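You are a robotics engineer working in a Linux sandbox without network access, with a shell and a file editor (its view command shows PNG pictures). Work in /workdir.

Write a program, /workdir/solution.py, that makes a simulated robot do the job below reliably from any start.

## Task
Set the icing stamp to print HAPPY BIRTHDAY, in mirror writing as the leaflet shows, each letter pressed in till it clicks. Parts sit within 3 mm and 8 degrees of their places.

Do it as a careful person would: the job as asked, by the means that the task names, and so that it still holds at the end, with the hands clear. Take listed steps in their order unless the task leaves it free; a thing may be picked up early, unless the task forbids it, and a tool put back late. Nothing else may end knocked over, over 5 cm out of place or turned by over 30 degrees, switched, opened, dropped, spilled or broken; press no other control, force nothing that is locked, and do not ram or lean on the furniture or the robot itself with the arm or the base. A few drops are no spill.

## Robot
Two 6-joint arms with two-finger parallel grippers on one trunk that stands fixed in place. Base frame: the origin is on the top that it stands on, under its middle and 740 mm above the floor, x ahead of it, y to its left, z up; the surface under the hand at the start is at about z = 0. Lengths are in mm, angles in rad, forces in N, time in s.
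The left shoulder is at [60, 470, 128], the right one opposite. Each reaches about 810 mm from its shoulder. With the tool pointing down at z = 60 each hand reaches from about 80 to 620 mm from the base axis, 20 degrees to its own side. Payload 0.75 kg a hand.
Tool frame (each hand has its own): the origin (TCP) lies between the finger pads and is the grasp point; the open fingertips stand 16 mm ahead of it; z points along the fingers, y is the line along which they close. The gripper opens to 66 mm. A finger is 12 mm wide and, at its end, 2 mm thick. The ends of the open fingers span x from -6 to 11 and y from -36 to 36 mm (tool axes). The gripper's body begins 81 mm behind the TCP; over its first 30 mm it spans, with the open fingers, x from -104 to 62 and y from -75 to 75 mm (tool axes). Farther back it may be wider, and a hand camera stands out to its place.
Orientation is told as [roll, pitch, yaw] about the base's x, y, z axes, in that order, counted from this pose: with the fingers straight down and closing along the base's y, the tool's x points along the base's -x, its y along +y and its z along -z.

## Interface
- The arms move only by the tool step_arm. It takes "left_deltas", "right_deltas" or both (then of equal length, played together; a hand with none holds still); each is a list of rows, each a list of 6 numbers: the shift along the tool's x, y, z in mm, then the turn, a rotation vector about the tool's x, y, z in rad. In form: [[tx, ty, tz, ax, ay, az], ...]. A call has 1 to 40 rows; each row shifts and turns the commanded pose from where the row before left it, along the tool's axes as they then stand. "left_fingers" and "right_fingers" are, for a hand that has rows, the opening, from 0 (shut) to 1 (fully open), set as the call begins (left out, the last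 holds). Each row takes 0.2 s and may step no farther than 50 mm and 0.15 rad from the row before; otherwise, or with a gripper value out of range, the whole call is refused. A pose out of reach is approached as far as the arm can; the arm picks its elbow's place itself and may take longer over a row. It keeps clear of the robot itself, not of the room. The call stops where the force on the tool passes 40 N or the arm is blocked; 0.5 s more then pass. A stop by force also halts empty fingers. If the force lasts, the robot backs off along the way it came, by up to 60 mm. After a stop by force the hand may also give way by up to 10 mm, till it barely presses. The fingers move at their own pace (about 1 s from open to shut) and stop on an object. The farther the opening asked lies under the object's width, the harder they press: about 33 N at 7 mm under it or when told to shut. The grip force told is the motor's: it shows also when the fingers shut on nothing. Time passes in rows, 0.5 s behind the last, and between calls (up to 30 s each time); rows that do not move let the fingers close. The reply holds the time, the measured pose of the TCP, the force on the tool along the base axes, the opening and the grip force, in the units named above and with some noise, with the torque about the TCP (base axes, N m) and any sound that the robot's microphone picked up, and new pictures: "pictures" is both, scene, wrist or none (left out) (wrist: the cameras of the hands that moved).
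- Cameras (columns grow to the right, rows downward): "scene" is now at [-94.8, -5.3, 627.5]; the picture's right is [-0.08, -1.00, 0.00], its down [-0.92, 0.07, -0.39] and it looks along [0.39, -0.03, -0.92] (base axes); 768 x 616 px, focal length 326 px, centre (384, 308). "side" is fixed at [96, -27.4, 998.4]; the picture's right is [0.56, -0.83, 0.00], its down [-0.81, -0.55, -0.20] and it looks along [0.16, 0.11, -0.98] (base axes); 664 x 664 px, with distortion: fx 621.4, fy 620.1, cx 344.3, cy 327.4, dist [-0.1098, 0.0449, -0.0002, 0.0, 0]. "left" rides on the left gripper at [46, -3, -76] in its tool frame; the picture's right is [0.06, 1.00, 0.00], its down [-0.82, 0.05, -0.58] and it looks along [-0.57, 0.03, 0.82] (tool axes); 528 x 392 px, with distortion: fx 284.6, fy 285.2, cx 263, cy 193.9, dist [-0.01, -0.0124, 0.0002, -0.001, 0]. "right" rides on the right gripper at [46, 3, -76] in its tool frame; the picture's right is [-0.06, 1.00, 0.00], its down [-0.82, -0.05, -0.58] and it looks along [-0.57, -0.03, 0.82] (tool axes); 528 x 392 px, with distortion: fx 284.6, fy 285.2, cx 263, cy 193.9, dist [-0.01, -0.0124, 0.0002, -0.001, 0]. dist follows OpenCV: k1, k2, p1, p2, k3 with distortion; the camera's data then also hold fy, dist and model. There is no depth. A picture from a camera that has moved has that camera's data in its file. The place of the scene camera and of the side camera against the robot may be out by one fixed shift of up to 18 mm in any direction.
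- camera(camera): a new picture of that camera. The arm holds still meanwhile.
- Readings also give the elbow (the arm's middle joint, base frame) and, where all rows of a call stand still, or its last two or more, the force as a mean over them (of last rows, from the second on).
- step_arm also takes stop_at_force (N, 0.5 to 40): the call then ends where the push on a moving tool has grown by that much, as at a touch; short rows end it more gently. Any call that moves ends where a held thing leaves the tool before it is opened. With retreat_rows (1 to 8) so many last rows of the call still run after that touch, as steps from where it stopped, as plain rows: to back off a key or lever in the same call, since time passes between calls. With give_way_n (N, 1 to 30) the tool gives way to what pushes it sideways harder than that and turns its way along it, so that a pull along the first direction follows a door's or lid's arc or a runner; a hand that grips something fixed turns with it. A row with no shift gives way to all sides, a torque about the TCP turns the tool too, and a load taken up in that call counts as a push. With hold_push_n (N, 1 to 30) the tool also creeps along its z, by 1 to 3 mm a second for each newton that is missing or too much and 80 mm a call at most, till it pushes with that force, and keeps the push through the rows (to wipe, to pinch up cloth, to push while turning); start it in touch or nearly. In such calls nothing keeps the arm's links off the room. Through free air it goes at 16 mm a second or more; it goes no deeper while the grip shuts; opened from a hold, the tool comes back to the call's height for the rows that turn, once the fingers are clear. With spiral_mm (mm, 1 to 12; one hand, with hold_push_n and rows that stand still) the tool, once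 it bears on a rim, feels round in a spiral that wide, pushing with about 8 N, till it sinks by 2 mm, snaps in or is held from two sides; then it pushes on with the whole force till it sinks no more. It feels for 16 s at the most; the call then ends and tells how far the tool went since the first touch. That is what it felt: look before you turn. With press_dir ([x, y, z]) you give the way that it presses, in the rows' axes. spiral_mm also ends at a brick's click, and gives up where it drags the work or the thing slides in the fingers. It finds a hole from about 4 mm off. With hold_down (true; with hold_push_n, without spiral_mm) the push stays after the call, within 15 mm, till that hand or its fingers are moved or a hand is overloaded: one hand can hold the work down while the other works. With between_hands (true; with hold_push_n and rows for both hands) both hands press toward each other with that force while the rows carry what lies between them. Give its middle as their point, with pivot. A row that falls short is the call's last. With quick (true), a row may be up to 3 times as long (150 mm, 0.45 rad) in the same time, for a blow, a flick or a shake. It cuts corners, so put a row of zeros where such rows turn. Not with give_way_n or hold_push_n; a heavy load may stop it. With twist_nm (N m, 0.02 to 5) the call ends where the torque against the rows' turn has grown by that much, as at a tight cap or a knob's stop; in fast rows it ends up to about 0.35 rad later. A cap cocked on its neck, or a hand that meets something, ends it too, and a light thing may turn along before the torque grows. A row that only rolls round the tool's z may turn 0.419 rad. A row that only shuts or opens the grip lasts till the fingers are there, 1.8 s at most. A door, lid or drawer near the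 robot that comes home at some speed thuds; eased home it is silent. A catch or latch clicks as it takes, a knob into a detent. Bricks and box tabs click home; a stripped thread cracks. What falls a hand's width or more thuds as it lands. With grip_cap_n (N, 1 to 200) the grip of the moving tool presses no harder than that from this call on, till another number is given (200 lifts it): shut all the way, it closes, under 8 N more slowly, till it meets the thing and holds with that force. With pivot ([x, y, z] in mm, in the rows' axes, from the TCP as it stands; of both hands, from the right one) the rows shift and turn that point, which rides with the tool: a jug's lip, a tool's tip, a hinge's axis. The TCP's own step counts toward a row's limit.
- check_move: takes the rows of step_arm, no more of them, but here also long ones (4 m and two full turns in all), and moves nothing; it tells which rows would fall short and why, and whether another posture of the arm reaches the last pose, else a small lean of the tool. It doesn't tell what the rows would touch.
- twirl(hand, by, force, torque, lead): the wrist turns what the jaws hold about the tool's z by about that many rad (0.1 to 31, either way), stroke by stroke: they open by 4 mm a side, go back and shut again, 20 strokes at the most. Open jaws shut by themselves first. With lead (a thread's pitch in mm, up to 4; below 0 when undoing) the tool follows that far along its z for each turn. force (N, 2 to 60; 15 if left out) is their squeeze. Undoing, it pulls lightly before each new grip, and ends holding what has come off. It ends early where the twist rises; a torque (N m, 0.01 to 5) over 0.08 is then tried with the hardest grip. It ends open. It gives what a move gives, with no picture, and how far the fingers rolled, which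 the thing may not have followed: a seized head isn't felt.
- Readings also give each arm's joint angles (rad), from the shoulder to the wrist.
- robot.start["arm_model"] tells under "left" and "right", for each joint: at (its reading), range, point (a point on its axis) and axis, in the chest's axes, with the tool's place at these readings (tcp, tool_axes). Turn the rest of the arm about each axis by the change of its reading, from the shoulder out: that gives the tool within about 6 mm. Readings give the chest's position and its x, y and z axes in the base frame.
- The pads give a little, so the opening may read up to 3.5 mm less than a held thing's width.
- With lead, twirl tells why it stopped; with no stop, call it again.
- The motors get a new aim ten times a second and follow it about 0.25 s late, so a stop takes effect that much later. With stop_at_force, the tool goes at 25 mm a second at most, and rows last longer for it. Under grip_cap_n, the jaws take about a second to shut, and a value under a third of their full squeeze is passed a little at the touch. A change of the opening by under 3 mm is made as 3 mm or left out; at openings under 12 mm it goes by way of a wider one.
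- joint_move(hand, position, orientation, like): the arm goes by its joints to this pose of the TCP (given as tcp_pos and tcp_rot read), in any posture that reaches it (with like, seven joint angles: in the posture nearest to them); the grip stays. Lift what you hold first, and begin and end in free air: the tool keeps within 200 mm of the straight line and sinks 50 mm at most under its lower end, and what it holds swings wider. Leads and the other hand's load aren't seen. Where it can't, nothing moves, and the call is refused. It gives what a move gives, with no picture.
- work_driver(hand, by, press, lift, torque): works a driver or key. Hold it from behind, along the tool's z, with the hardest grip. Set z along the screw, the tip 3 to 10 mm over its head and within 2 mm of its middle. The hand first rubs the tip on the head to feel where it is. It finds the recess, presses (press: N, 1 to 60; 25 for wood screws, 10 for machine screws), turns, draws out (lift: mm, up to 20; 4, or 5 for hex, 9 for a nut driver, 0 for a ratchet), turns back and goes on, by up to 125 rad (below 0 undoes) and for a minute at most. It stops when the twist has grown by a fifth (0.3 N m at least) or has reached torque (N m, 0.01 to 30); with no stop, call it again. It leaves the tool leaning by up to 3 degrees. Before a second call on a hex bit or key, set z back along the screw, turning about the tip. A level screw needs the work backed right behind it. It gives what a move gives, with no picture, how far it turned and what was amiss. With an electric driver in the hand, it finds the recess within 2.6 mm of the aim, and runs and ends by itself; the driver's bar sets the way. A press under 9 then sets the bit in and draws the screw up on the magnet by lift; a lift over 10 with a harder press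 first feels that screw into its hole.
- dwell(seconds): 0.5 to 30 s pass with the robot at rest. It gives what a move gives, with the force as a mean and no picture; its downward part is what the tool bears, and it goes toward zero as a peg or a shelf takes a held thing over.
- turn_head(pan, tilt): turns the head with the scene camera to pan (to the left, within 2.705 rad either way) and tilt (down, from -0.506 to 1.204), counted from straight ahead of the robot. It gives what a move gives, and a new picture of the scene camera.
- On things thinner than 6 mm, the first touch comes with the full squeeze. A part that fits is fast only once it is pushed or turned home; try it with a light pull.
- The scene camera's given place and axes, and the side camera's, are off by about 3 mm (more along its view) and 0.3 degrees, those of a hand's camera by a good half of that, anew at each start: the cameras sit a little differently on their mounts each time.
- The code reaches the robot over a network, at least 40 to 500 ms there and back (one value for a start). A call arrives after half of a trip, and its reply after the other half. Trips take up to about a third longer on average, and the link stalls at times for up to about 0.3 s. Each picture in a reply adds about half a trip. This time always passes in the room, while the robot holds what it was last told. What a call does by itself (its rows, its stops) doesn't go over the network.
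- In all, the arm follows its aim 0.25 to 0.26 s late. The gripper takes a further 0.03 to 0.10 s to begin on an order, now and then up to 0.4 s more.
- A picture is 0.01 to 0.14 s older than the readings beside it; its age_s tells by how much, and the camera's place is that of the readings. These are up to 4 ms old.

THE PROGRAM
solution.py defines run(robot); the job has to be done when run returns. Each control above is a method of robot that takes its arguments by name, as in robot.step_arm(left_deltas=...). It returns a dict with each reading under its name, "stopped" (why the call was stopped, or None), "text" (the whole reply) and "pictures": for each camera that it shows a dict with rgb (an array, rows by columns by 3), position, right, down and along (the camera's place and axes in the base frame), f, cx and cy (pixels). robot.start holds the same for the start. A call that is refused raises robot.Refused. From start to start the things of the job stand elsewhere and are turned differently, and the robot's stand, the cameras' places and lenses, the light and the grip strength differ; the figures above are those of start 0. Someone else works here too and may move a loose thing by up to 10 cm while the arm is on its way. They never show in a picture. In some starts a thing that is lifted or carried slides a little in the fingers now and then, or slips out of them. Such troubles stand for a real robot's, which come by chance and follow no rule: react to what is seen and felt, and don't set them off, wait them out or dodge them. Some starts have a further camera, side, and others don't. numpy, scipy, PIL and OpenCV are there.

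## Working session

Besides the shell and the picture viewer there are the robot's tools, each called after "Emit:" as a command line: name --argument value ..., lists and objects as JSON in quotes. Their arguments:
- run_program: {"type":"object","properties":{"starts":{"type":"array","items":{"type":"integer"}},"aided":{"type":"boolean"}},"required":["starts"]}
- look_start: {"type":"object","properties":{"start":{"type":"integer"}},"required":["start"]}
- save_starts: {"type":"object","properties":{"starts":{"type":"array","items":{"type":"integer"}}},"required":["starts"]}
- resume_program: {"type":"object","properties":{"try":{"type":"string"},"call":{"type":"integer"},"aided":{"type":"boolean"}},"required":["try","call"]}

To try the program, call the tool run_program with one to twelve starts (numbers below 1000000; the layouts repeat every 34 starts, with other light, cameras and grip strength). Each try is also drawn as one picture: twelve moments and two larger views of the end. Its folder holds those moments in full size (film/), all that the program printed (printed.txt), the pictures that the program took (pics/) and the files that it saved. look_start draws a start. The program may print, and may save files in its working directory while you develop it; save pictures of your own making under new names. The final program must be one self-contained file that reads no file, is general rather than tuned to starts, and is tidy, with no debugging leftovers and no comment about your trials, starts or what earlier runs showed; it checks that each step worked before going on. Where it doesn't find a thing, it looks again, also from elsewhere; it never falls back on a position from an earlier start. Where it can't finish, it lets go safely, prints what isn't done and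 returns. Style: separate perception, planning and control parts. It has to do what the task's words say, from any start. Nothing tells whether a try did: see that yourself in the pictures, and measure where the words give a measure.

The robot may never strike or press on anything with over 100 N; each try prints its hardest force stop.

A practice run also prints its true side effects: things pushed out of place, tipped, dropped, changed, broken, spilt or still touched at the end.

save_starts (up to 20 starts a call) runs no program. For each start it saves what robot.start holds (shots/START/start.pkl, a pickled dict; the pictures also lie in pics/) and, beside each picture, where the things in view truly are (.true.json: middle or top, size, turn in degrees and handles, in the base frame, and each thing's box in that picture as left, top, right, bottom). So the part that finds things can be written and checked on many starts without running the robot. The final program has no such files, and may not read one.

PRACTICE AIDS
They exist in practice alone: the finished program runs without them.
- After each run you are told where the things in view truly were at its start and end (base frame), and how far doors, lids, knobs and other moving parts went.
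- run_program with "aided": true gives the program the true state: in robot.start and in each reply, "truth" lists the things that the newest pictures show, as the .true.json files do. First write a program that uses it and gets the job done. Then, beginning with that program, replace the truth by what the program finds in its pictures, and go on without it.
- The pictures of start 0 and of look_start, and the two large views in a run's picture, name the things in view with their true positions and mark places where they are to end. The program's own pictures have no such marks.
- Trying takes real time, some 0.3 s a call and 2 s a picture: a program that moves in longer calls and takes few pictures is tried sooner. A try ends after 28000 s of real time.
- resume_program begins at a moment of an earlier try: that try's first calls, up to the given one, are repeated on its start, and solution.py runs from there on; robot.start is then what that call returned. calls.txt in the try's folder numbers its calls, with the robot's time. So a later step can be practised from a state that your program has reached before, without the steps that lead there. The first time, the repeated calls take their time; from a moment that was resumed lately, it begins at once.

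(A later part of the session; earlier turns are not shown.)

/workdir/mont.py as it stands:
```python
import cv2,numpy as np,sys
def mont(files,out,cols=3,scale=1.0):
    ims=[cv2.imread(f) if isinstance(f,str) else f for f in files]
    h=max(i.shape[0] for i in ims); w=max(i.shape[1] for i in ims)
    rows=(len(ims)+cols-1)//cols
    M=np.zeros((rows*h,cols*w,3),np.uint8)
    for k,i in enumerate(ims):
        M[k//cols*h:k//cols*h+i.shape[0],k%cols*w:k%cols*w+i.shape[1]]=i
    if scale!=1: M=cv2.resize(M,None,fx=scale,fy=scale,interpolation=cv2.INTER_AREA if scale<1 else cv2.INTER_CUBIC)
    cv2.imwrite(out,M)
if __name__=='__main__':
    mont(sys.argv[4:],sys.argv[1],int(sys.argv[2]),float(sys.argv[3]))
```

```bash
cd /workdir && cat src/d_plan.py
```

```text
# =============================================================================
# Planning
# =============================================================================
@dataclass
class Solid:
    """A box, or a cylinder about its z."""
    pose: np.ndarray
    half: tuple
    round: bool = False


def pillar(x, y, radius, height):
    return Solid(frame(origin=(x, y, 0)), (radius, radius, height), True)


def leaflet_solids(x, low, high):
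    """The leaning board over a foot line, and the prop behind it."""
    middle, half = (low + high) / 2, (high - low) / 2 - 4
    board = frame(rot_y(26 * DEG), (x, middle, 0)) @ frame(origin=(30, 0, 150))
    return [Solid(board, (30, half, 150)), Solid(frame(origin=(x + 150, middle, 0)), (50, half, 265))]


ROBOT_SOLIDS = [pillar(0, 0, 44, 22), Solid(frame(rot_y(-12 * DEG)), (30, 30, 700), True),
                *(pillar(60, y, radius, height) for y in (-470, 470) for radius, height in ((112, 25), (85, 190)))]
SIDE_WALL = Solid(frame(origin=(300, 698, 0)), (900, 100, 1200))
TALL_KIT = Solid(frame(origin=(340, -470, 0)), (100, 120, 225))


class Room:
    """What the hand has to keep clear of."""

    def __init__(self, solids):
        self.axes = np.array([solid.pose[:3, :3] for solid in solids])
        self.middles = np.array([solid.pose[:3, 3] for solid in solids])
        self.halves = np.array([solid.half for solid in solids], float)
        self.round = np.array([solid.round for solid in solids])

    def distances(self, points):
        local = abs((points[None] - self.middles[:, None]) @ self.axes)
        local[self.round, :, 0] = np.hypot(local[self.round, :, 0], local[self.round, :, 1])
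        local[self.round, :, 1] = 0
        excess = local - self.halves[:, None]
        return (np.linalg.norm(np.maximum(excess, 0), axis=2) + np.minimum(excess.max(2), 0)).min(0)


def hand_at(tip, yaw, tilt=0.0):
    """The tool pose with the fingers' ends at a point, the camera opposite `yaw` and lowered by `tilt`."""
    rotation = rot_z(yaw) @ rot_y(-tilt) @ TOOL_DOWN
    return frame(rotation, np.asarray(tip, float) - rotation @ TIP)


def backed(pose, length):
    """A tool pose drawn back from its work, halfway between straight up and along the fingers."""
    return shifted(pose, length * unit(Z - pose[:3, 2]))


def line(start, end, shift=30.0, turn=0.1):
    """Evenly spaced poses after `start`, up to `end`."""
    change = difference(end, start)
    count = int(np.ceil(max(np.linalg.norm(change[:3]) / turn, np.linalg.norm(change[3:]) / shift, 1)))
    return [frame(from_rotvec(change[:3] * part) @ start[:3, :3], start[:3, 3] + change[3:] * part)
            for part in np.arange(1, count + 1) / count]


class Planner:
    """Clearances and paths for one arm."""
    FINGER_MARGIN, BODY_MARGIN, LINK_RADIUS, CRANK_RADIUS, LOAD_RADIUS = 3.0, 7.0, 52.0, 62.0, 17.0
    TRAVEL_HEIGHTS = (70.0, 100.0, 150.0, 220.0, 320.0, 45.0)
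    TRAVEL_MARGIN = 8.0
    TRAVEL_SLACK = 0.07

    def __init__(self, linkage):
        self.linkage = linkage
        self.parking = hand_at((290, 440, 320), -0.1) if linkage.shoulder[1] > 0 else hand_at((290, -420, 320), 0.2)
        self.shapes = {}

    def link_clearance(self, pose, room, slack=0.0):
        """The room to spare round the arm's links; below zero they are too close or the pose is out of reach."""
        if not self.linkage.reaches(pose, slack):
            return -np.inf
        angles = self.linkage.solve(pose)
        elbow, wrist, _ = self.linkage.chain(angles)
        links = [*np.linspace(elbow, wrist, 6), *apply(pose, np.outer([-130, -165, -230], Z))]
        gaps = room.distances(np.array([*links, self.linkage.crank(angles)]))
        return float(min(gaps[:-1].min() - self.LINK_RADIUS, gaps[-1] - self.CRANK_RADIUS))

    def clearance(self, pose, opening, room, laden=False, slack=0.0):
        """The room to spare round the whole arm, with the hand and what it holds."""
        spare = self.link_clearance(pose, room, slack)
        if spare == -np.inf:
            return spare
        if round(opening) not in self.shapes:
            self.shapes[round(opening)] = hand_points(round(opening))
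        fingers, body = (apply(pose, points) for points in self.shapes[round(opening)])
        gaps = room.distances(np.vstack([fingers, body, apply(pose, TIP)]))
        return float(min(spare, gaps[:len(fingers)].min() - self.FINGER_MARGIN,
                         min(gaps[len(fingers):-1].min(), body[:, 2].min()) - self.BODY_MARGIN,
                         gaps[-1] - self.LOAD_RADIUS if laden else np.inf))

    def raised(self, pose, height):
        return self.linkage.drawn_in(shifted(pose, max(height - apply(pose, TIP)[2], 0) * Z))

    def swing(self, start, end):
        """Poses in which the joints turn evenly while the fingertips keep to an even arc."""
        first, last = self.linkage.solve(start), self.linkage.solve(end)
        axis = self.linkage.shoulder * [1, 1, 0]
        tips = [apply(pose, TIP) - axis for pose in (start, end)]
        polar = np.array([[heading(tip), np.hypot(*tip[:2]), tip[2]] for tip in tips])
        arc = np.linalg.norm((polar[1] - polar[0]) * [polar[:, 1].max(), 1, 1])
        count = int(np.ceil(max(arc / 28, np.linalg.norm(last - first) / 0.11, 1)))
        path = []
        for part in np.arange(1, count + 1) / count:
            rotation = self.linkage.tool(first + (last - first) * part)[:3, :3]
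            azimuth, radius, height = polar[0] + (polar[1] - polar[0]) * part
            tip = axis + [radius * np.cos(azimuth), radius * np.sin(azimuth), height]
            path.append(self.linkage.drawn_in(frame(rotation, tip - rotation @ TIP)))
        return path

    def route(self, start, goal, opening, room, laden=False):
        """A clear path, if need be by way of the parking pose, or None."""
        for stops in ([start, goal], [start, self.parking, goal]):
            hops = [self.hop(a, b, opening, room, laden) for a, b in zip(stops, stops[1:])]
            if all(hops):
                return sum(hops, [])
        return None

    def hop(self, start, goal, opening, room, laden):
        """A low and clear path that rises, swings over and comes down on the goal, or None."""
        best = (-np.inf, None)
        for rank, height in enumerate(self.TRAVEL_HEIGHTS):
            first, last = self.raised(start, height), self.raised(goal, height)
            rise, descent = line(start, first), line(last, goal)
            if min(self.link_clearance(pose, room, self.TRAVEL_SLACK) for pose in rise[1:] + descent) < -5:
                continue
            for detour, swing in enumerate(self.swings(first, last)):
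                spare = self.TRAVEL_MARGIN
                for pose in swing:
                    if spare > -1:
                        spare = min(spare, self.clearance(pose, opening, room, laden, self.TRAVEL_SLACK))
                merit = spare - 0.8 * rank - 0.5 * detour
                if spare > -1 and merit > best[0]:
                    best = (merit, rise + swing + descent)
                if spare == self.TRAVEL_MARGIN:
                    return best[1]
        return best[1]

    def swings(self, start, end):
        """The direct swing, then some in which the hand turns upright at an easy reach."""
        yield self.swing(start, end)
        ends = np.array([self.linkage.solve(start), self.linkage.solve(end)])
        height = max(apply(start, TIP)[2], apply(end, TIP)[2])
        inward = -np.sign(self.linkage.shoulder[1])
        for azimuth in (inward * np.clip(inward * ends[:, 0].mean(), 0.35, 1.1), inward * 0.8):
            tip = self.linkage.shoulder * [1, 1, 0] + rot_z(azimuth) @ [330, 0, height]
            stops = [start, *(hand_at(tip, azimuth - np.clip(roll, -2.8, 2.8)) for roll in ends[:, 5]), end]
            yield [pose for a, b in zip(stops, stops[1:]) for pose in self.swing(a, b)]


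@dataclass(eq=False)
class Tile:
    """What is known of a loose tile: first its spot, after a close look its pose, then its letter."""
    spot: np.ndarray
    pose: np.ndarray = None
    letter: str = None
    moves: int = 0
    setbacks: int = 0

    def forget(self):
        self.pose = self.letter = None

    def put(self, pose):
        self.pose, self.spot = pose, pose[:2, 3].copy()

    @property
    def solid(self):
        if self.pose is None:
            return pillar(*self.spot, 18, 23)
        return Solid(self.pose @ frame(origin=LETTER_HEIGHT / 2 * Z), TILE_HALF + 1 + LETTER_HEIGHT / 2 * Z)


@dataclass
class Workplace:
    """What is known of the table."""
    stamp: np.ndarray = None
    leaflets: list = field(default_factory=list)
    tiles: list = field(default_factory=list)
    seated: list = field(default_factory=list)
    blanks: list = field(default_factory=list)

    def room(self, without=None):
        kit_edge = min([-170.0] + [tile.spot[1] - 35 for tile in self.tiles])
        solids = ROBOT_SOLIDS + [SIDE_WALL, TALL_KIT, Solid(frame(origin=(330, kit_edge - 250, 0)), (200, 250, 28))]
        for foot in self.leaflets:
            solids += leaflet_solids(*foot)
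        if self.stamp is not None:
            solids.append(Solid(self.stamp, (*STAMP_HALF, RIM)))
            solids += [Solid(self.stamp @ socket_pose(index), TILE_HALF + LETTER_HEIGHT * Z) for index in self.seated]
        return Room(solids + [tile.solid for tile in self.tiles if tile is not without])

    def may_be_tile(self, spot, eye):
        """Whether a white spot, seen from `eye`, is neither a part of something known nor already ruled out."""
        point = np.r_[spot, 14.0]
        ray = unit(point - eye)
        top = RIM + (15 if self.seated else 2)
        covers = [Solid(self.stamp, (*(STAMP_HALF - 3), top))] + ROBOT_SOLIDS + [SIDE_WALL]
        for x, low, high in self.leaflets:
            covers += leaflet_solids(x - 5, low - 10, high + 10)
        sight = point - ray * np.arange(0, 300, 3.0)[:, None]
        ruled_out = any(np.linalg.norm(spot - blank) < 12 for blank in self.blanks)
        return -215 < spot[1] < 570 and spot[0] < 630 and not ruled_out and Room(covers).distances(sight).min() > 0

    def note_spots(self, spots, eye):
        """Adds the spots that belong to no known tile."""
        for spot in spots:
            if self.may_be_tile(spot, eye) and all(np.linalg.norm(spot - tile.spot) > 16 for tile in self.tiles):
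                self.tiles.append(Tile(spot))

    def twin_of(self, tile):
        """Another entry for the same tile, if there is one."""
        return next((other for other in self.tiles if other is not tile and np.linalg.norm(other.spot - tile.spot) < 13), None)

    def candidate(self, letter):
        """The tile to work on for a letter: one that bears it, or else the handiest of those not yet read."""
        def rank(tile):
            return tile.setbacks // 2, not tile.letter, tile.pose is None, np.linalg.norm(tile.spot - self.stamp[:2, 3])

        return min((tile for tile in self.tiles if tile.letter in (letter, None) and tile.setbacks < 8), key=rank, default=None)


@dataclass
class Grip:
    """A way to take a tile: the arm, the tool's pose in the tile's frame and the opening beforehand."""
    side: str
    hold: np.ndarray
    opening: float
    spare: float


@dataclass
class Move:
    """A grip, and the pose in which the tile is let go."""
    grip: Grip
    place: np.ndarray


def grip_width(hold):
    return 2 * float(abs(hold[:3, 1]) @ (TILE_HALF + LETTER_HEIGHT / 2 * Z))


def hold_toward(pose, toward, tilt, rise=0.0):
    return inverse(pose) @ hand_at(pose[:3, 3] + rise * Z, heading(toward), tilt)


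def level_axes(pose):
    return [sign * axis for axis in pose[:3, :3].T if abs(axis[2]) < 0.5 for sign in (1, -1)]


class Tactics:
    """Chooses where to look from, how to take a tile and where to put it.

    A lying tile is taken with the hand leaning over its letter and set down with the hand leaning
    the other way, which stands it up. Where there is no room for that, it is first put elsewhere.
    """
    HOVER = 30.0
    TAKE_TILT, LEAVE_TILT = 45 * DEG, -37 * DEG
    SETTING_RISE = 2.5
    AMPLE = 6.0

    def __init__(self, planners, workplace):
        self.planners, self.workplace = planners, workplace

    # ---- Looking
    def stamp_viewpoints(self, side, count):
        """Poses from which the stamp is seen, as unlike as can be, the most upright one first."""
        planner, room = self.planners[side], self.workplace.room()
        centre = apply(self.workplace.stamp, RIM * Z)
        azimuth = heading(centre - planner.linkage.shoulder)
        poses = []
        leans = [np.zeros(3)] + [rot_z(azimuth + way * DEG) @ Y * -angle * DEG
                                 for way in (0, 40, -40, 90, -90, 180) for angle in (25, 42)]
        for lean, yaw in product(leans, np.arange(-150, 151, 50) * DEG):
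            rotation = from_rotvec(lean) @ rot_z(azimuth + yaw) @ TOOL_DOWN
            if (rotation @ [-0.33, 0, 0.94])[2] > -0.68:
                continue
            options = (frame(rotation, centre - rotation @ [20 - 0.33 * far, 0, far]) for far in (100, 140, 190, 250, 320))
            poses += islice((pose for pose in options if apply(pose, TIP)[2] > 90
                             and planner.clearance(pose, FULL_OPENING, room) > 30), 1)
        if not poses:
            return []
        angles = np.array([planner.linkage.solve(pose) for pose in poses])
        chosen = [int(np.argmin([distance(pose, self.workplace.stamp) / 100 + 3 * pose[2, 2] for pose in poses]))]
        while len(chosen) < min(count, len(poses)):
            unlike = np.linalg.norm((angles[:, None] - angles[chosen]) * [3, 3, 3, 2, 2, 0.7], axis=2).min(1)
            chosen.append(int(unlike.argmax()))
        return [poses[index] for index in chosen[:1] + sorted(chosen[1:], key=lambda index: angles[index, 5])]

    def viewpoint(self, spot, used):
        """The arm and the pose for a look down on a spot, from a side unlike the `used` poses'."""
        room, options = self.workplace.room(), []
        for side, planner in self.planners.items():
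            azimuth = heading(spot - planner.linkage.shoulder[:2])
            for yaw, tilt in product(np.arange(-135, 136, 45) * DEG, np.array([0, -15, -30, -42, 15, 30]) * DEG):
                pose = backed(hand_at((*spot, 12), azimuth + yaw, tilt), 58)
                alike = max([pose[:3, 0] @ other[:3, 0] + 1 for other in used], default=0)
                options.append((abs(tilt + 8 * DEG) + 0.05 * abs(yaw) + 0.7 * alike + 0.6 * (side == "right"), side, pose))
        for _, side, pose in sorted(options, key=lambda option: option[0]):
            if self.planners[side].clearance(pose, FULL_OPENING, room) > Planner.TRAVEL_MARGIN:
                return side, pose
        return None

    # ---- Gripping
    def spare(self, side, tool, opening, room):
        planner = self.planners[side]
        spare = planner.clearance(tool, opening, room)
        return spare if spare < 0 else min(spare, planner.clearance(backed(tool, self.HOVER), opening, room))

    def grips(self, side, pose, holds, room):
        """Those of the holds, each given with a cost, for which there is room; the best first."""
        options = []
        for hold, cost in holds:
            for gap, extra in ((14, 0), (9, 2)):
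                opening = grip_width(hold) + gap
                spare = self.spare(side, pose @ hold, opening, room)
                if spare > 0:
                    options.append((cost + extra - min(spare, self.AMPLE), Grip(side, hold, opening, spare - extra)))
                if spare > self.AMPLE or spare == -np.inf:
                    break
        return [grip for _, grip in sorted(options, key=lambda option: option[0])]

    def turning_holds(self, pose):
        """Holds from which a quarter turn brings the letter nearer to the top."""
        sides = level_axes(pose) if pose[2, 2] < -0.8 else [] if is_upright(pose) else [-pose[:3, 2]]
        return [(hold_toward(pose, toward, self.TAKE_TILT), 0) for toward in sides]

    def shifting_holds(self, pose):
        holds = [(hold_toward(pose, toward, tilt * DEG), abs(tilt) / 20)
                 for toward in level_axes(pose) for tilt in (0, 12, -12, 24, -24, 36, -36, 45)]
        return [(hold, cost + 2 * abs(hold[2, 1])) for hold, cost in holds]

    def setting_holds(self, index):
        """Holds on an upright tile with which the left hand fits over a socket."""
        room, holds = self.workplace.room(), []
        for toward, tilt in product((X, -X), (0, 12, -12, 24, -24)):
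            hold = hold_toward(frame(), toward, tilt * DEG, self.SETTING_RISE + abs(tilt) / 20)
            tool = self.workplace.stamp @ socket_pose(index, 12) @ hold
            spare = self.spare("left", tool, grip_width(hold) + 10, room)
            if spare > 0:
                holds.append((hold, abs(tilt) / 3 + (toward[0] < 0) - min(spare, self.AMPLE)))
        return holds

    def setting_grip(self, tile, index):
        """The grip with which a tile goes straight into its socket, or None."""
        if not is_upright(tile.pose):
            return None
        holds, room = self.setting_holds(index), self.workplace.room(tile)
        grips = self.grips("left", tile.pose, holds, room)
        if not grips and tile.letter in REVERSIBLE:
            tile.put(tile.pose @ HALF_TURN)
            grips = self.grips("left", tile.pose, holds, room)
        return grips[0] if grips else None

    # ---- Putting down
    def free_spots(self, near, room):
        """Spots in easy reach of the left arm with room round them, the nearest first."""
        spots = ground_grid(np.arange(100.0, 520, 18), np.arange(-90.0, 410, 18), 10).reshape(-1, 3)
        reach = np.linalg.norm((spots - self.planners["left"].linkage.shoulder)[:, :2], axis=1)
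        gaps = room.distances(spots)
        cost = np.linalg.norm(spots[:, :2] - near, axis=1) + 2 * np.maximum(abs(reach - 400) - 90, 0) - 3 * gaps.clip(0, 55)
        return [spots[index, :2] for index in np.argsort(cost) if gaps[index] > 32 and 240 < reach[index] < 570]

    def prospect(self, pose, room, index):
        """The room that the left hand will have for its next step with a tile."""
        if not is_upright(pose):
            return max([grip.spare for grip in self.grips("left", pose, self.turning_holds(pose), room)], default=-1)
        if index is not None:
            return max([grip.spare for grip in self.grips("left", pose, self.setting_holds(index), room)], default=-1)
        return min(self.spare("left", pose @ hold_toward(frame(), toward, 0), 34, room) for toward in (X, -X))

    def placing(self, tile, grip, turn, index):
        """A move that puts a gripped tile where it is handy, after the hand's tilt has changed by `turn`."""
        room = self.workplace.room(tile)
        tool = tile.pose @ grip.hold
        rotation = from_rotvec(-turn * tool[:3, 1]) @ tile.pose[:3, :3]
        height = abs(rotation[2]) @ TILE_HALF + LETTER_HEIGHT * (rotation[2, 2] < -0.8) + 0.7
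        shoulder = self.planners[grip.side].linkage.shoulder[:2]
        spots = [spot for spot in self.free_spots(tile.spot, room) if np.linalg.norm(spot - shoulder) < 690]
        best = (0, None)
        for count, spot in enumerate(spots):
            for yaw in np.array([0, 30, -30, 60, -60, 90, -90, 120, -120, 150, -150, 180]) * DEG:
                place = frame(rot_z(yaw) @ rotation, (*spot, height))
                spare = self.spare(grip.side, place @ grip.hold, grip.opening, room)
                if spare > best[0]:
                    best = max(best, (min(spare, self.prospect(levelled(place), room, index)), Move(grip, place)),
                               key=lambda option: option[0])
                if best[0] > self.AMPLE + 2 - count / 10:
                    return best[1]
        return best[1]

    def move(self, tile, index=None):
        """The next move that brings a tile nearer to standing ready for its socket (if known), or None."""
        room = self.workplace.room(tile)
        turning = (self.turning_holds(tile.pose), self.LEAVE_TILT - self.TAKE_TILT)
        shifting = (self.shifting_holds(tile.pose), 0.0)
        for least in (2.0, 0.0):
            for side, (holds, turn) in product(("left", "right"), (turning, shifting)):
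                grips = [grip for grip in self.grips(side, tile.pose, holds, room) if grip.spare > least - 2 * (not least)]
                for grip in grips[:3]:
                    move = self.placing(tile, grip, turn, index)
                    if move is not None:
                        return move
        return None
```

```bash
cd /workdir && cat src/f_arm.py src/g_job.py
```

```text
# =============================================================================
# Control
# =============================================================================
class Setback(Exception):
    """A step did not go as planned."""


class Arm:
    """Moves one arm to true poses, making up for the errors of its readings and the friction of its joints."""
    FRICTION = np.array([5.5, 8.0, 6.0, 2.0, 1.5, 5.0]) * 1e-3
    SMALLEST_TURN = np.array([1.0, 1.0, 1.5, 7.0, 7.0, 7.0]) * 1e-3

    def __init__(self, robot, side):
        self.robot, self.side = robot, side
        self.linkage = Linkage(side)
        self.calibration = Calibration(self.linkage)
        self.planner = Planner(self.linkage)
        self.opening = FULL_OPENING
        self.clicks = 0
        self.read(robot.start)
        self.command = self.reading
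        self.sag, self.friction = np.zeros(6), self.FRICTION.copy()
        self.mount = self.stated_mount = inverse(self.reading) @ stated_camera_pose(robot.start["pictures"][side])

    # ---- Readings
    def read(self, reply):
        rotation = Rotation.from_euler("xyz", reply[f"{self.side}_tcp_rot"]).as_matrix() @ TOOL_DOWN
        self.reading = frame(rotation, reply[f"{self.side}_tcp_pos"])
        self.angles = self.linkage.solve(self.reading)
        self.width = float(reply[f"{self.side}_width"])
        self.force = np.array(reply[f"{self.side}_contact_force"], float)
        self.clicks += any(line.startswith("heard") and ("snap" in line or "click" in line)
                           for line in reply.get("text", "").splitlines())
        self.reply = reply

    @property
    def laden(self):
        return self.opening == 0 and self.width > 10

    @property
    def pose(self):
        return self.calibration.tool(self.angles)

    @property
    def lag(self):
        """How far each joint's command lies ahead of the joint."""
        return self.linkage.solve(self.command) - self.angles

    def look(self):
        self.send([self.command], pictures="wrist")
        return View(self.reply["pictures"][self.side], self.pose @ self.mount)

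    # ---- Commands
    def send(self, commands, **options):
        """Plays commanded poses; the pictures come with the last call."""
        poses = [self.command]
        for command in commands:
            poses += line(poses[-1], command, 48.0, 0.145)
        steps = [inverse(a) @ b for a, b in zip(poses, poses[1:])]
        rows = [[float(value) for value in (*step[:3, 3], *to_rotvec(step[:3, :3]))] for step in steps]
        pictures = {"pictures": options.pop("pictures")} if "pictures" in options else {}
        options[f"{self.side}_fingers"] = self.opening / FULL_OPENING
        for first in range(0, len(rows), 40):
            options[f"{self.side}_deltas"] = rows[first:first + 40]
            self.read(self.robot.step_arm(**options, **(pictures if first + 40 >= len(rows) else {})))
            self.command = poses[min(first + 40, len(rows))]
            if self.reply["stopped"]:
                self.command = self.reading
                raise Setback(f"the {self.side} arm was stopped: {self.reply['stopped']}")

    def aim(self, pose):
        """The joint readings at which the tool truly has a pose."""
        return self.linkage.solve(pose) - self.calibration.offsets

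    def travel(self, path):
        """Runs along a path, to within the play of the joints."""
        commands = [self.linkage.tool(self.aim(pose) + self.sag) for pose in path]
        self.send(commands + commands[-1:])
        self.sag = np.clip(self.sag, self.lag - self.friction, self.lag + self.friction)

    def fine_aim(self, goal):
        """Like `aim`, but wrist joints that are nearly right stay, and the large joints make up for them."""
        aim = self.aim(goal)
        aim[3:] = np.where(abs(aim - self.angles) > self.SMALLEST_TURN, aim, self.angles)[3:]
        tip = apply(self.calibration.tool(aim), TIP)
        effects = [(apply(self.calibration.tool(aim + turn), TIP) - tip) / 1e-4 for turn in 1e-4 * np.eye(6)[:3]]
        aim[:3] += np.linalg.solve(np.transpose(effects), apply(goal, TIP) - tip)
        return aim

    def advance(self, goal, boost=0.0, **options):
        """A short move in which each joint's command leads it by its sag and friction."""
        before, lag, aim = self.angles, self.lag, self.fine_aim(goal)
        ways = np.sign(aim - before) * (abs(aim - before) > self.SMALLEST_TURN)
        lead = self.sag + ways * (self.friction + boost)
        count = len(line(self.pose, goal, 7.0, 0.04))
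        commands = [self.linkage.tool(np.where(ways != 0, angles + lead, before + lag))
                    for angles in np.linspace(before, aim, count + 1)[1:]]
        self.send(commands + commands[-1:], **options)
        return ways, (self.angles - before) * ways > 1e-3

    def settle(self, goal, shift=1.0, turn=DEG, tries=6):
        """Moves to a nearby pose in free air and corrects till it is there, learning how the joints lag."""
        boost = np.zeros(6)
        for count in range(tries):
            miss = difference(self.pose @ frame(origin=TIP), goal @ frame(origin=TIP))
            if np.linalg.norm(miss[3:] * [1, 1, 0.6]) < shift and np.linalg.norm(miss[:3]) < turn:
                break
            ways, moved = self.advance(goal, boost)
            surprise = (self.lag - self.sag - ways * self.friction) * moved
            self.sag += surprise * (0.4 if count else 0.7)
            self.friction = np.clip(self.friction + 0.15 * bool(count) * ways * surprise, 0, 2.5 * self.FRICTION)
            boost = (boost + 2e-3) * ((ways != 0) & ~moved)

    def go(self, goal, room):
        path = self.planner.route(self.pose, goal, self.opening, room, self.laden)
        if path is None:
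            raise Setback(f"the {self.side} arm has no clear path")
        self.travel(path)

    def press(self, point, force):
        """Pushes straight down with a point of the tool for a moment, then eases off."""
        start = self.linkage.solve(self.command)
        pushing = self.angles + self.sag + self.linkage.give(self.angles, point, -force * Z)
        self.send([self.linkage.tool(start + part * (pushing - start)) for part in (0.3, 0.6, 0.8, 1, 1, 1)])
        self.send([self.linkage.tool(start + part * (pushing - start)) for part in (0.5, 0, 0)])

    def rise(self, height):
        self.travel(line(self.pose, self.linkage.drawn_in(shifted(self.pose, height * Z)), 12.0))

    def set_fingers(self, opening):
        self.opening = opening
        self.send([self.command] * 5)


class Job:
    """The job from start to end; each step checks its outcome and raises Setback if it is amiss."""
    GAZES = ((0.4, 1.05), (0.0, 1.0), (0.8, 1.05))
    DEPTH = RIM - FLOOR
    PRESSES = ((24.0, 6.0), (33.0, 4.0))
    PATIENCE = 40

    def __init__(self, robot):
        self.robot = robot
        self.arms = {side: Arm(robot, side) for side in ("left", "right")}
        self.workplace = Workplace(leaflets=[(430, -700, 600)])
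        self.tactics = Tactics({side: arm.planner for side, arm in self.arms.items()}, self.workplace)
        self.scene_shift = None
        self.parked = set()
        self.held = None

    # ---- Getting ready
    def park(self, side):
        if side not in self.parked:
            self.arms[side].go(self.arms[side].planner.parking, self.workplace.room())
            self.parked.add(side)

    def use(self, side):
        """An arm, with the other one out of its way."""
        self.park("right" if side == "left" else "left")
        self.parked.discard(side)
        return self.arms[side]

    def overview(self, shift):
        """A view of the table past the parked arms, and the stamp's pose in it."""
        for side in ("right", "left"):
            self.park(side)
        for pan, tilt in self.GAZES:
            picture = self.robot.turn_head(pan=pan, tilt=tilt)["pictures"]["scene"]
            view = View(picture, shifted(stated_camera_pose(picture), shift))
            stamp = find_stamp(view, self.workplace.seated)
            if stamp is not None:
                fit = fit_stamp(view, stamp, [0.004, 0.004, 0.02, 5, 5, 8], (2, 1.5, 1.5), self.workplace.seated)
                return view, stamp if fit is None else fit.pose
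        raise Setback("the stamp is not to be seen")

    def prepare(self):
        """Ties both arms and the scene camera to the stamp, which has to lie still meanwhile."""
        workplace = self.workplace
        view, before = self.overview(np.zeros(3))
        workplace.stamp = laid_flat(before)
        workplace.leaflets = [(x - 20, low - 20, high + 20) for x, low, high in find_leaflets(view)]
        workplace.stamp = self.calibrate(self.use("left"), 10, [12, 12, 0.4 * DEG])
        self.calibrate(self.use("right"), 6, [1, 1, 0.2 * DEG])
        view, after = self.overview(np.zeros(3))
        if distance(laid_flat(before), laid_flat(after)) > 5:
            raise Setback("the stamp has been moved")
        self.scene_shift = workplace.stamp[:3, 3] - after[:3, 3]
        view.pose = shifted(view.pose, self.scene_shift)
        workplace.leaflets = find_leaflets(view)
        workplace.note_spots(find_tile_spots(view), view.pose[:3, 3])

    def calibrate(self, arm, count, spread):
        """Learns where the camera sits on the hand and the errors of the joints; returns the stamp's pose."""
        expected = stamp = self.workplace.stamp
        poses = self.tactics.stamp_viewpoints(arm.side, count)
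        arm.calibration, arm.opening = Calibration(arm.linkage), FULL_OPENING
        for number, pose in enumerate(poses):
            arm.go(pose, self.workplace.room())
            view = arm.look()
            if number == 0:
                arm.mount = inverse(fit_fingers(View(view.picture, arm.stated_mount)).pose) @ arm.stated_mount
                view.pose = arm.pose @ arm.mount
            yaws = heading(stamp[:3, 0]) + np.arange(-10, 10.1, 2) * DEG
            guess = search_stamp(view, stamp[:2, 3], yaws, 45, [], (-16, -8, 0, 8, 16))[1]
            fit = fit_stamp(view, guess, [0.08] * 3 + [10] * 3, (5, 4, 3, 2, 1.5), [])
            if fit is not None:
                arm.calibration.add(arm.angles, fit)
                stamp = arm.calibration.solve(expected, np.array(spread))
            elif number + 1 - len(arm.calibration.sights) > count / 2:
                raise Setback(f"the {arm.side} hand does not see the stamp")
        return stamp

    # ---- Looking for things
    def survey(self):
        """Catches up with whatever has been moved."""
        view, stamp = self.overview(self.scene_shift)
        if abs(difference(laid_flat(stamp), self.workplace.stamp) * [0, 0, 100, 1, 1, 0]).max() > 4:
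            self.workplace.stamp = laid_flat(stamp)
        self.workplace.note_spots(find_tile_spots(view), view.pose[:3, 3])

    def inspect(self, tile):
        """Finds a tile's pose and the side of its letter; reads the letter if it is on top."""
        used, body, evidence = [], None, np.zeros(4)
        while len(used) < (2 if body is None else 4):
            viewpoint = self.tactics.viewpoint(tile.spot, used)
            if viewpoint is None:
                break
            arm = self.use(viewpoint[0])
            arm.opening = FULL_OPENING
            arm.go(viewpoint[1], self.workplace.room())
            used.append(viewpoint[1])
            view = arm.look()
            fit = find_resting_tile(view, tile.spot, 14) if body is None else fit_tile(view, body, RESTING, 6)
            if fit is None:
                continue
            body, tile.spot = fit.pose, fit.pose[:2, 3]
            if self.workplace.twin_of(tile):
                self.workplace.tiles.remove(tile)
                return
            evidence += letter_evidence(view, letter_sides(body))
            second, first = np.sort(evidence)[-2:]
            if first - second > 3 or len(used) == 4:
                pose = letter_sides(body)[evidence.argmax()]
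                if not is_upright(pose):
                    return tile.put(levelled(pose))
                if self.read(tile, view, pose):
                    return
        if body is None:
            self.workplace.tiles.remove(tile)
            self.workplace.blanks.append(tile.spot)
        tile.setbacks += 2
        raise Setback(f"no tile is to be made out at {tile.spot.round()}")

    def read(self, tile, view, pose):
        reading = read_letter(view, pose)
        if reading is not None:
            tile.letter = reading[0]
            tile.put(levelled(reading[1]))
        return reading is not None

    # ---- Handling tiles
    def take(self, tile, grip):
        """Takes a tile and lifts it clear."""
        arm = self.use(grip.side)
        arm.opening = grip.opening
        arm.go(backed(tile.pose @ grip.hold, Tactics.HOVER), self.workplace.room())
        fit = fit_tile(arm.look(), tile.pose, RESTING, 10)
        if fit is None:
            tile.forget()
            raise Setback("a tile is not where it was")
        tile.put(levelled(fit.pose))
        goal = shifted(tile.pose, np.clip(fit.pose[2, 3] - tile.pose[2, 3], -2.5, 2.5) * Z) @ grip.hold
        self.held = tile, grip
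        arm.settle(backed(goal, 20), 1.5)
        arm.settle(goal, 1.5, tries=2)
        arm.set_fingers(0)
        if abs(arm.width + 1 - grip_width(grip.hold)) > 2.5:
            width = arm.width
            arm.set_fingers(grip.opening)
            raise Setback(f"the fingers shut to {width:.0f} mm")
        arm.travel(line(arm.pose, backed(goal, Tactics.HOVER)))
        return arm

    def put_down(self, place):
        tile, grip = self.held
        arm, goal = self.arms[grip.side], place @ grip.hold
        arm.go(backed(goal, Tactics.HOVER), self.workplace.room(tile))
        arm.settle(backed(goal, 12), 2.0, tries=2)
        arm.settle(goal, 2.0, tries=1)
        if not arm.laden:
            raise Setback("a tile has slipped from the fingers")
        arm.set_fingers(grip.opening)
        self.held = None
        tile.put(levelled(place))
        arm.travel(line(arm.pose, backed(goal, Tactics.HOVER)))

    def carry(self, tile, move):
        """Takes a tile and puts it down as planned; if that stands it up, reads its letter."""
        arm = self.take(tile, move.grip)
        self.put_down(move.place)
        if is_upright(tile.pose):
            view = arm.look()
            fit = fit_tile(view, tile.pose, RESTING, 8)
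            if fit is None or not self.read(tile, view, fit.pose):
                tile.forget()

    def fetch(self, index):
        """A tile that stands ready for a socket and the grip for it, or None if no tile is left to try."""
        while tile := self.workplace.candidate(TEXT[index]):
            if tile.pose is None:
                self.inspect(tile)
                continue
            grip = self.tactics.setting_grip(tile, index) if tile.letter else None
            if grip is not None:
                return tile, grip
            move = self.tactics.move(tile, index if tile.letter else None)
            tile.moves += 1
            if move is None or tile.moves > 5:
                tile.setbacks += 1
            if move is not None:
                self.carry(tile, move)
        return None

    # ---- Setting tiles
    def sight_socket(self, arm, hold, index):
        """One look that tells how the tile sits in the fingers and where the stamp is."""
        view, workplace = arm.look(), self.workplace
        tile = fit_tile(view, arm.pose @ inverse(hold), [1.5 * DEG, 6 * DEG, 1.5 * DEG, 3, 0.5, 2], 4, arm.pose[:3, :3])
        if tile is None:
            raise Setback("the tile is not to be seen in the fingers")
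        reading = read_letter(view, tile.pose)
        if reading is not None and (reading[0] != TEXT[index] or reading[1][:3, 1] @ tile.pose[:3, 1] < 0):
            raise Setback("the tile in the fingers is not the right way round or not the right one")
        stamp = self.sight_stamp(view.without(apply(tile.pose, corners(*tile_box(1.5)))), workplace.seated)
        return inverse(tile.pose) @ arm.pose, stamp

    def sight_stamp(self, view, seated):
        """The stamp's pose as a hand's camera sees it from close by."""
        expected = self.workplace.stamp
        yaws = heading(expected[:3, 0]) + np.arange(-6, 6.1, 2) * DEG
        guess = search_stamp(view, expected[:2, 3], yaws, 110, seated)[1]
        fit = fit_stamp(view, guess, [0.3 * DEG, 0.3 * DEG, 2 * DEG, 3, 3, 2], (5, 4, 3, 2, 1.5), seated)
        if fit is None or distance(fit.pose, expected) > 14:
            raise Setback("the stamp is not where it was")
        self.workplace.stamp = laid_flat(fit.pose)
        return fit.pose

    def line_up(self, arm, hold, index):
        """Brings the held tile just over its socket; returns its hold and the tool's pose once it is seated."""
        for lift, play, tries in ((self.DEPTH + 8, 1.5, 6), (self.DEPTH + 3, 0.7, 8)):
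            hold, stamp = self.sight_socket(arm, hold, index)
            if apply(hold, TIP)[2] + TILE_HALF[2] < self.DEPTH + 1 or hold[2, 2] > -0.8:
                raise Setback("the tile has slid too far in the fingers")
            arm.settle(stamp @ socket_pose(index, lift) @ hold, play, tries=tries)
        return hold, stamp @ socket_pose(index) @ hold

    def push_home(self, arm, hold, seat):
        """Lowers a lined-up tile and presses it; tells whether it clicked."""
        clicks = arm.clicks
        for lift in (self.DEPTH + 0.5, self.DEPTH - 2, 0):
            arm.advance(shifted(seat, lift * Z))
        for force, most in self.PRESSES:
            if arm.clicks == clicks and arm.pose[2, 3] - seat[2, 3] < most:
                arm.press(apply(inverse(hold), -TILE_HALF * Z), force)
        return arm.clicks > clicks

    def insert(self, tile, grip, index):
        workplace, hold = self.workplace, grip.hold
        arm = self.take(tile, grip)
        arm.go(workplace.stamp @ socket_pose(index, self.DEPTH + 26) @ hold, workplace.room(tile))
        for _ in range(5):
            hold, seat = self.line_up(arm, hold, index)
            if self.push_home(arm, hold, seat):
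                break
            arm.rise(25)
        else:
            raise Setback("the tile does not go into its socket")
        self.held = None
        workplace.tiles.remove(tile)
        workplace.seated.append(index)
        arm.set_fingers(34)
        arm.rise(35)
        self.sight_stamp(arm.look(), workplace.seated)

    # ---- The whole job
    def let_go(self):
        """Puts a tile that is still in the fingers back where it came from."""
        if self.held is None:
            return
        tile, grip = self.held
        arm = self.arms[grip.side]
        arm.set_fingers(arm.opening)
        if arm.laden:
            self.put_down(shifted(tile.pose, Z))
        else:
            self.held = None
            arm.set_fingers(grip.opening)
        tile.forget()

    def step(self, index):
        """Sets one letter; gives False if its tile is nowhere to be found."""
        for search in (self.survey, self.survey, None):
            fetched = self.fetch(index)
            if fetched is not None:
                self.insert(*fetched, index)
                return True
            if search is not None:
                self.workplace.blanks.clear()
                search()
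        return False

    def work(self):
        missing, setbacks, upset = [], 0, False
        while setbacks < self.PATIENCE:
            open_sockets = [index for index in range(len(TEXT)) if index not in self.workplace.seated + missing]
            try:
                if self.scene_shift is None:
                    self.prepare()
                elif upset:
                    self.let_go()
                    self.survey()
                upset = False
                if not open_sockets:
                    break
                if not self.step(open_sockets[0]):
                    missing.append(open_sockets[0])
            except Setback as setback:
                print(f"Trying again: {setback}.")
                setbacks, upset = setbacks + 1, True
        self.survey()


def run(robot):
    Job(robot).work()
```

```bash
cd /workdir && cat dev_tail.py lib.py show.py build.py sim_plan.py; ls runs
```

```text
import pickle, sys, functools, traceback
np.set_printoptions(linewidth=200,suppress=True,precision=1)
LOG=[];CALLS=[0];TRACE=open('trace.txt','w')
def say(*a): print(f'[{CALLS[0]}]',*a,file=TRACE,flush=True)
class Spy:
    def __init__(s,robot): s._r=robot;s.start=robot.start;s.Refused=robot.Refused
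    def __getattr__(s,name):
        f=getattr(s._r,name)
        def g(**k):
            CALLS[0]+=1;r=f(**k)
            extra=[l for l in r['text'].split('\n') if l and not l.startswith(('time','left','right','chest','head','truth'))]
            if r['stopped'] or extra: say('   reply',r['stopped'],[e[:200] for e in extra if not e.startswith('stopped')])
            return r
        return g
def wrap_(owner,name,show):
    f=owner[name] if isinstance(owner,dict) else getattr(owner,name)
    @functools.wraps(f)
    def g(*a,**k):
        r=f(*a,**k);show(r,*a,**k);return r
    if isinstance(owner,dict): owner[name]=g
    else: setattr(owner,name,g)
def _look(r,arm):
    p={k:v for k,v in arm.reply['pictures'][arm.side].items() if k!='rgb'}
    LOG.append(dict(call=CALLS[0],side=arm.side,pic=p,pose=arm.pose,mount=arm.mount,angles=arm.angles,where=sys._getframe(2).f_code.co_name,fits=[],seated=list(JOB[0].workplace.seated),stamp=JOB[0].workplace.stamp))
wrap_(Arm,'look',_look)
def _fit(kind):
    def show(r,view,guess,*a,**k):
        c=sys._getframe(2).f_code.co_name
        if c in('find_resting_tile','<listcomp>'): return
        if LOG: LOG[-1]['fits'].append((kind,guess,r and r.pose))
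        d='' if r is None else difference(r.pose,guess)*[57.3,57.3,57.3,1,1,1] if np.shape(guess)==(4,4) else r.pose[:3,3]-[*guess[:2],0]
        say('  ',c,kind,r and (r.matched,r.expected),d)
    return show
wrap_(globals(),'fit_tile',_fit('tile'));wrap_(globals(),'find_resting_tile',_fit('rest'));wrap_(globals(),'fit_stamp',_fit('stamp'))
wrap_(globals(),'read_letter',lambda r,*a:say('   read',r and r[0]))
wrap_(globals(),'letter_evidence',lambda r,*a:say('   evidence',r))
wrap_(Tactics,'move',lambda r,s,t,*a:say('move',t.spot,t.letter,r and (r.grip.side,round(r.grip.spare,1),'U' if is_upright(r.place) else 's',r.place[:2,3])))
wrap_(Job,'fetch',lambda r,s,i:say('SET',i,TEXT[i],r and r[0].spot))
wrap_(Job,'calibrate',lambda r,s,arm,*a:say('calibrated',arm.side,len(arm.calibration.sights),arm.calibration.offsets/DEG))
wrap_(Workplace,'note_spots',lambda r,s,*a:say('spots',len(s.tiles),[t.spot.round().tolist() for t in s.tiles if t.pose is None],s.leaflets))
_settle=Arm.settle
def settle_(self,goal,*a,**k):
    c=CALLS[0];_settle(self,goal,*a,**k);m=difference(self.pose@frame(origin=TIP),goal@frame(origin=TIP))
    say('     settle',a,CALLS[0]-c,m*[57.3,57.3,57.3,1,1,1])
Arm.settle=settle_
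JOB=[]
wrap_(Job,'__init__',lambda r,s,*a:JOB.append(s))

_print=print
def print(*a,**k):
    if 'file' not in k: say('PRINT',*a)
    _print(*a,**k)
SIGHT=[]
wrap_(Job,'sight_socket',lambda r,s,arm,hold,i:(SIGHT.append((r,i)),say('     hold',difference(r[0],JOB[0].held[1].hold)*[57.3,57.3,57.3,1,1,1])))
def state(tag,arm):
    (hold,stamp),index=SIGHT[-1]
    P=inverse(stamp@socket_pose(index))@arm.pose@inverse(hold);b=apply(P,[0,0,-10])
    say('  ',tag,'bottom',b+[0,0,10],to_rotvec(P[:3,:3])/DEG,'force',arm.force,'w',arm.width)
def _send(r,arm,*a,**k):
    f=sys._getframe(2)
    if f.f_code.co_name=='press' or f.f_code.co_name=='advance' and f.f_back.f_code.co_name=='push_home': state(f.f_code.co_name,arm)
wrap_(Arm,'send',_send)
wrap_(Job,'sight_stamp',lambda r,s,*a:say('     stamp at',r[:3,3],round(heading(r[:3,0])/DEG,1)))
_run=run
def run(robot):
    try: _run(Spy(robot))
    finally:
        pickle.dump(LOG,open('log.pkl','wb'))
        _print('seated',len(JOB[0].workplace.seated))
import glob as _g
for _f in sorted(_g.glob('/workdir/src/*.py')): exec(compile(open(_f).read(),_f,'exec'))
import pickle,json,glob,sys,time
from mont import mont
np.set_printoptions(linewidth=200,suppress=True,precision=2)
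def tool_of(r,h): return frame(Rotation.from_euler('xyz',r[h+'_tcp_rot']).as_matrix()@TOOL_DOWN,r[h+'_tcp_pos'])
def draw_tile(v,pose,size=22,out=160,txt='',im=None,edges=None):
    c=v.project(pose[:3,3]);s=out/(2*size*v.scale_at(pose[:3,3]))
    M=np.array([[s,0,out/2-s*c[0]],[0,s,out/2-s*c[1]]]);im=cv2.warpAffine(v.rgb[...,::-1].astype(np.uint8),M,(out,out),flags=cv2.INTER_CUBIC)
    f=lambda P:((v.project(apply(pose,P))-c)*s+out/2).round().astype(int)
    for e in edges or [tile_edges(v,pose)]:
        for p in f(e.points): cv2.circle(im,tuple(map(int,p)),1,(0,200,0),-1)
    a,b=f(np.array([[0,0,10],[0,0,18.]]));cv2.line(im,tuple(map(int,a)),tuple(map(int,b)),(255,0,0),1)
    cv2.putText(im,txt,(2,12),0,.42,(0,0,0),1);return im

def load_log(d):
    L=pickle.load(open(f'runs/{d}/log.pkl','rb'))
    files=[f for f in sorted(glob.glob(f'runs/{d}/pics/*.png'),key=lambda f:int(f.split('/')[-1].split('_')[0])) if not f.split('/')[-1].startswith('000') and (f.endswith('left.png') or f.endswith('right.png'))]
    for l,f in zip(L,files): l['file']=f
    if len(files)!=len(L): print('count',len(files),len(L))
    return {l['call']:l for l in L}
def view_of(l):
    p=dict(l['pic']);p['rgb']=cv2.imread(l['file'])[...,::-1].copy();return View(p,l['pose']@l['mount'])
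exec(open('lib.py').read())
ims=[]
for a in sys.argv[1:]:
    d,cs=a.split(':');L=load_log(d)
    for c in cs.split(','):
        l=L[int(c)];v=view_of(l);im=cv2.resize(cv2.imread(l['file']),None,fx=1.5,fy=1.5,interpolation=cv2.INTER_CUBIC)
        for k,g,r in l['fits']:
            P=r if r is not None else g
            if P.ndim==1: pts=np.r_[P[:2],10][None]
            elif k=='stamp': pts=apply(P,np.vstack([e.points for e in stamp_edges(v,P,l['seated'])]))
            else: pts=apply(P,tile_edges(v,P).points)
            for p in v.project(pts): cv2.circle(im,tuple(map(int,(p*1.5+.25).round())),1,(0,220,0) if r is not None else (255,0,0),-1)
        im=im[:420,130:660].copy();cv2.putText(im,f"{c} {l['side'][0]} {l['where']}",(3,14),0,.5,(0,0,255));ims.append(im)
mont(ims,'v/a.png',min(3,len(ims)),1)
import glob,sys
parts=sorted(glob.glob('/workdir/src/*.py'))+sys.argv[1:]
open('/workdir/solution.py','w').write(''.join(open(p).read() for p in parts).rstrip()+'\n')
exec(open('lib.py').read())
from truths import truth
rng=np.random.default_rng(int(sys.argv[3]) if len(sys.argv)>3 else 0)
for s in range(int(sys.argv[1]),int(sys.argv[2])):
    t0=time.time();T=truth(s);t=[t for t in T if t['name']=='icing stamp'][0]
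    W=Workplace(stamp=frame(rot_z(t['yaw']*DEG),[*t['centre'][:2],0]))
    dx=[50,0,50,0,50,100,100,100,0,100,0,50,100,100,50,100,50,50,100,100,50,100,0,50,50,50,100,100,50,50,50,50,50,100][s];dy=50*(s in(3,9,19,22,33))
    W.leaflets=[(443+dx,-66+dy,368+dy),(443+dx,-520,-254+dy)]
    true={}
    for t in T:
        if 'tile' in t['name'] and t['tilt']:
            k=Tile(np.array(t['centre'][:2],float));W.tiles.append(k)
            true[k]=(frame(rot_z(rng.uniform(0,6.28))@rot_y(np.pi/2)@rot_z(np.pi*rng.integers(2)),[*t['centre'][:2],8]),t['name'][0].upper())
    for l,x,y in(('E',238,354),('V',177,0),('L',304,-54)):
        k=Tile(np.array([x+dx,y+dy],float));W.tiles.append(k);true[k]=(frame(rot_z(1.57),[*k.spot,10]),l)
    P={h:Planner(Linkage(h)) for h in('left','right')};Ta=Tactics(P,W)
    out=[len(Ta.stamp_viewpoints('left',10)),len(Ta.stamp_viewpoints('right',8))]
    at={'left':hand_at((250,470,320),0),'right':hand_at((290,-420,320),.2)};hi=[]
    def go(side,goal,op,room,laden=False):
        p=P[side].route(at[side],goal,op,room,laden)
        if p is None: out.append(f'NOROUTE{side[0]}{apply(at[side],TIP).round()}{apply(goal,TIP).round()}')
        elif laden: hi.append(max(apply(x,TIP)[2] for x in p))
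        at[side]=goal
    def do(k,idx):
        m=Ta.move(k,idx)
        if m is None: out.append(f'FAIL{k.spot.round()}');return False
        g=m.grip;go(g.side,backed(k.pose@g.hold,30),g.opening,W.room());go(g.side,backed(m.place@g.hold,30),20,W.room(k),True)
        out.append(g.side[0]+('U' if is_upright(m.place) else 's')+(f'({g.spare:.0f})' if g.spare<3 else ''));k.put(levelled(m.place));return True
    for i,l in enumerate(TEXT):
        while not any(k.letter==l for k in W.tiles):
            c=[k for k in W.tiles if k.letter is None and not k.setbacks]
            if not c: break
            k=min(c,key=lambda k:np.linalg.norm(k.spot-W.stamp[:2,3]));v=Ta.viewpoint(k.spot,[])
            if v is None: out.append(f'NOVIEW{k.spot}')
            else: go(v[0],v[1],66,W.room())
            k.put(true[k][0])
            while not is_upright(k.pose):
                if not do(k,None): k.setbacks=1;break
            else: k.letter=true[k][1]
        c=[k for k in W.tiles if k.letter==l]
        if not c: out.append('MISSING');continue
        k=c[0];g=Ta.setting_grip(k,i)
        if g is None:
            out.append('re');do(k,i);g=Ta.setting_grip(k,i)
        if g is None: out.append('NOSET')
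        else:
            tl=np.arccos(-g.hold[2,2])/DEG;out.append(l+(f'{tl:.0f}' if tl>1 else '')+'.')
            go('left',backed(k.pose@g.hold,30),g.opening,W.room());go('left',W.stamp@socket_pose(i,30)@g.hold,20,W.room(k),True)
        W.tiles.remove(k);W.seated.append(i)
    print(s,f'{time.time()-t0:.0f}s',*out,'high',[int(h) for h in hi if h>90],flush=True)
002_start1
004_start0
005_start0
005_start10
005_start29
005_start3
006_start0
006_start10
007_start10
007_start13
008_start10
008_start13
009_start10
009_start13
010_start13
010_start5
011_start10
011_start13
012_start0
012_start15
012_start19
012_start22
012_start29
012_start3
012_start4
012_start9
```

```bash
cd /workdir && ls runs/012_start15 runs/012_start15/film && grep -n "PRINT\|reply" runs/012_start15/trace.txt | head -20 && grep -n "SET 5" -B12 -A40 runs/012_start15/trace.txt | head -120
```

```text
runs/012_start15:
calls.txt
film
film.png
log.pkl
pics
printed.txt
solution.py
trace.txt

runs/012_start15/film:
00_0s.png
01_124s.png
02_322s.png
03_836s.png
04_1139s.png
05_1235s.png
06_1321s.png
07_1369s.png
08_1416s.png
09_1476s.png
10_1524s.png
11_1560s.png
74:[124] PRINT Trying again: the stamp is not where it was.
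101:[150]    reply None ['heard: snap']
135:[188]    reply None ['heard: snap']
159:[212]    reply None ['heard: snap']
234:[326]    reply None ['heard: snap']
306:[426]    reply None ['heard: snap']
339:[484] PRINT Trying again: no tile is to be made out at [526. 357.].
349:[493] PRINT Trying again: a tile is not where it was.
356:[499] PRINT Trying again: a tile is not where it was.
362:[508]    reply stopped in row 21 (left hand): the force on the tool passed its limit at 40 N (the readings are from after the stop); the commanded pose is now the measured one ['stops so far: 1, the hardest at 40 N']
363:[508] PRINT Trying again: the left arm was stopped: stopped in row 21 (left hand): the force on the tool passed its limit at 40 N (the readings are from after the stop); the commanded pose is now the measured one.
364:[509]    reply None ['stops so far: 1, the hardest at 40 N']
365:[510]    reply None ['stops so far: 1, the hardest at 40 N']
368:[511]    reply stopped in row 22 (left hand): the force on the tool passed its limit at 40 N (the readings are from after the stop); the commanded pose is now the measured one ['stops so far: 2, the hardest at 40 N']
369:[511] PRINT Trying again: the left arm was stopped: stopped in row 22 (left hand): the force on the tool passed its limit at 40 N (the readings are from after the stop); the commanded pose is now the measured one.
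370:[512]    reply None ['stops so far: 2, the hardest at 40 N']
371:[513]    reply None ['stops so far: 2, the hardest at 40 N']
374:[514]    reply stopped in row 22 (left hand): the force on the tool passed its limit at 40 N (the readings are from after the stop); the commanded pose is now the measured one ['stops so far: 3, the hardest at 40 N']
375:[514] PRINT Trying again: the left arm was stopped: stopped in row 22 (left hand): the force on the tool passed its limit at 40 N (the readings are from after the stop); the commanded pose is now the measured one.
376:[515]    reply None ['stops so far: 3, the hardest at 40 N']
```

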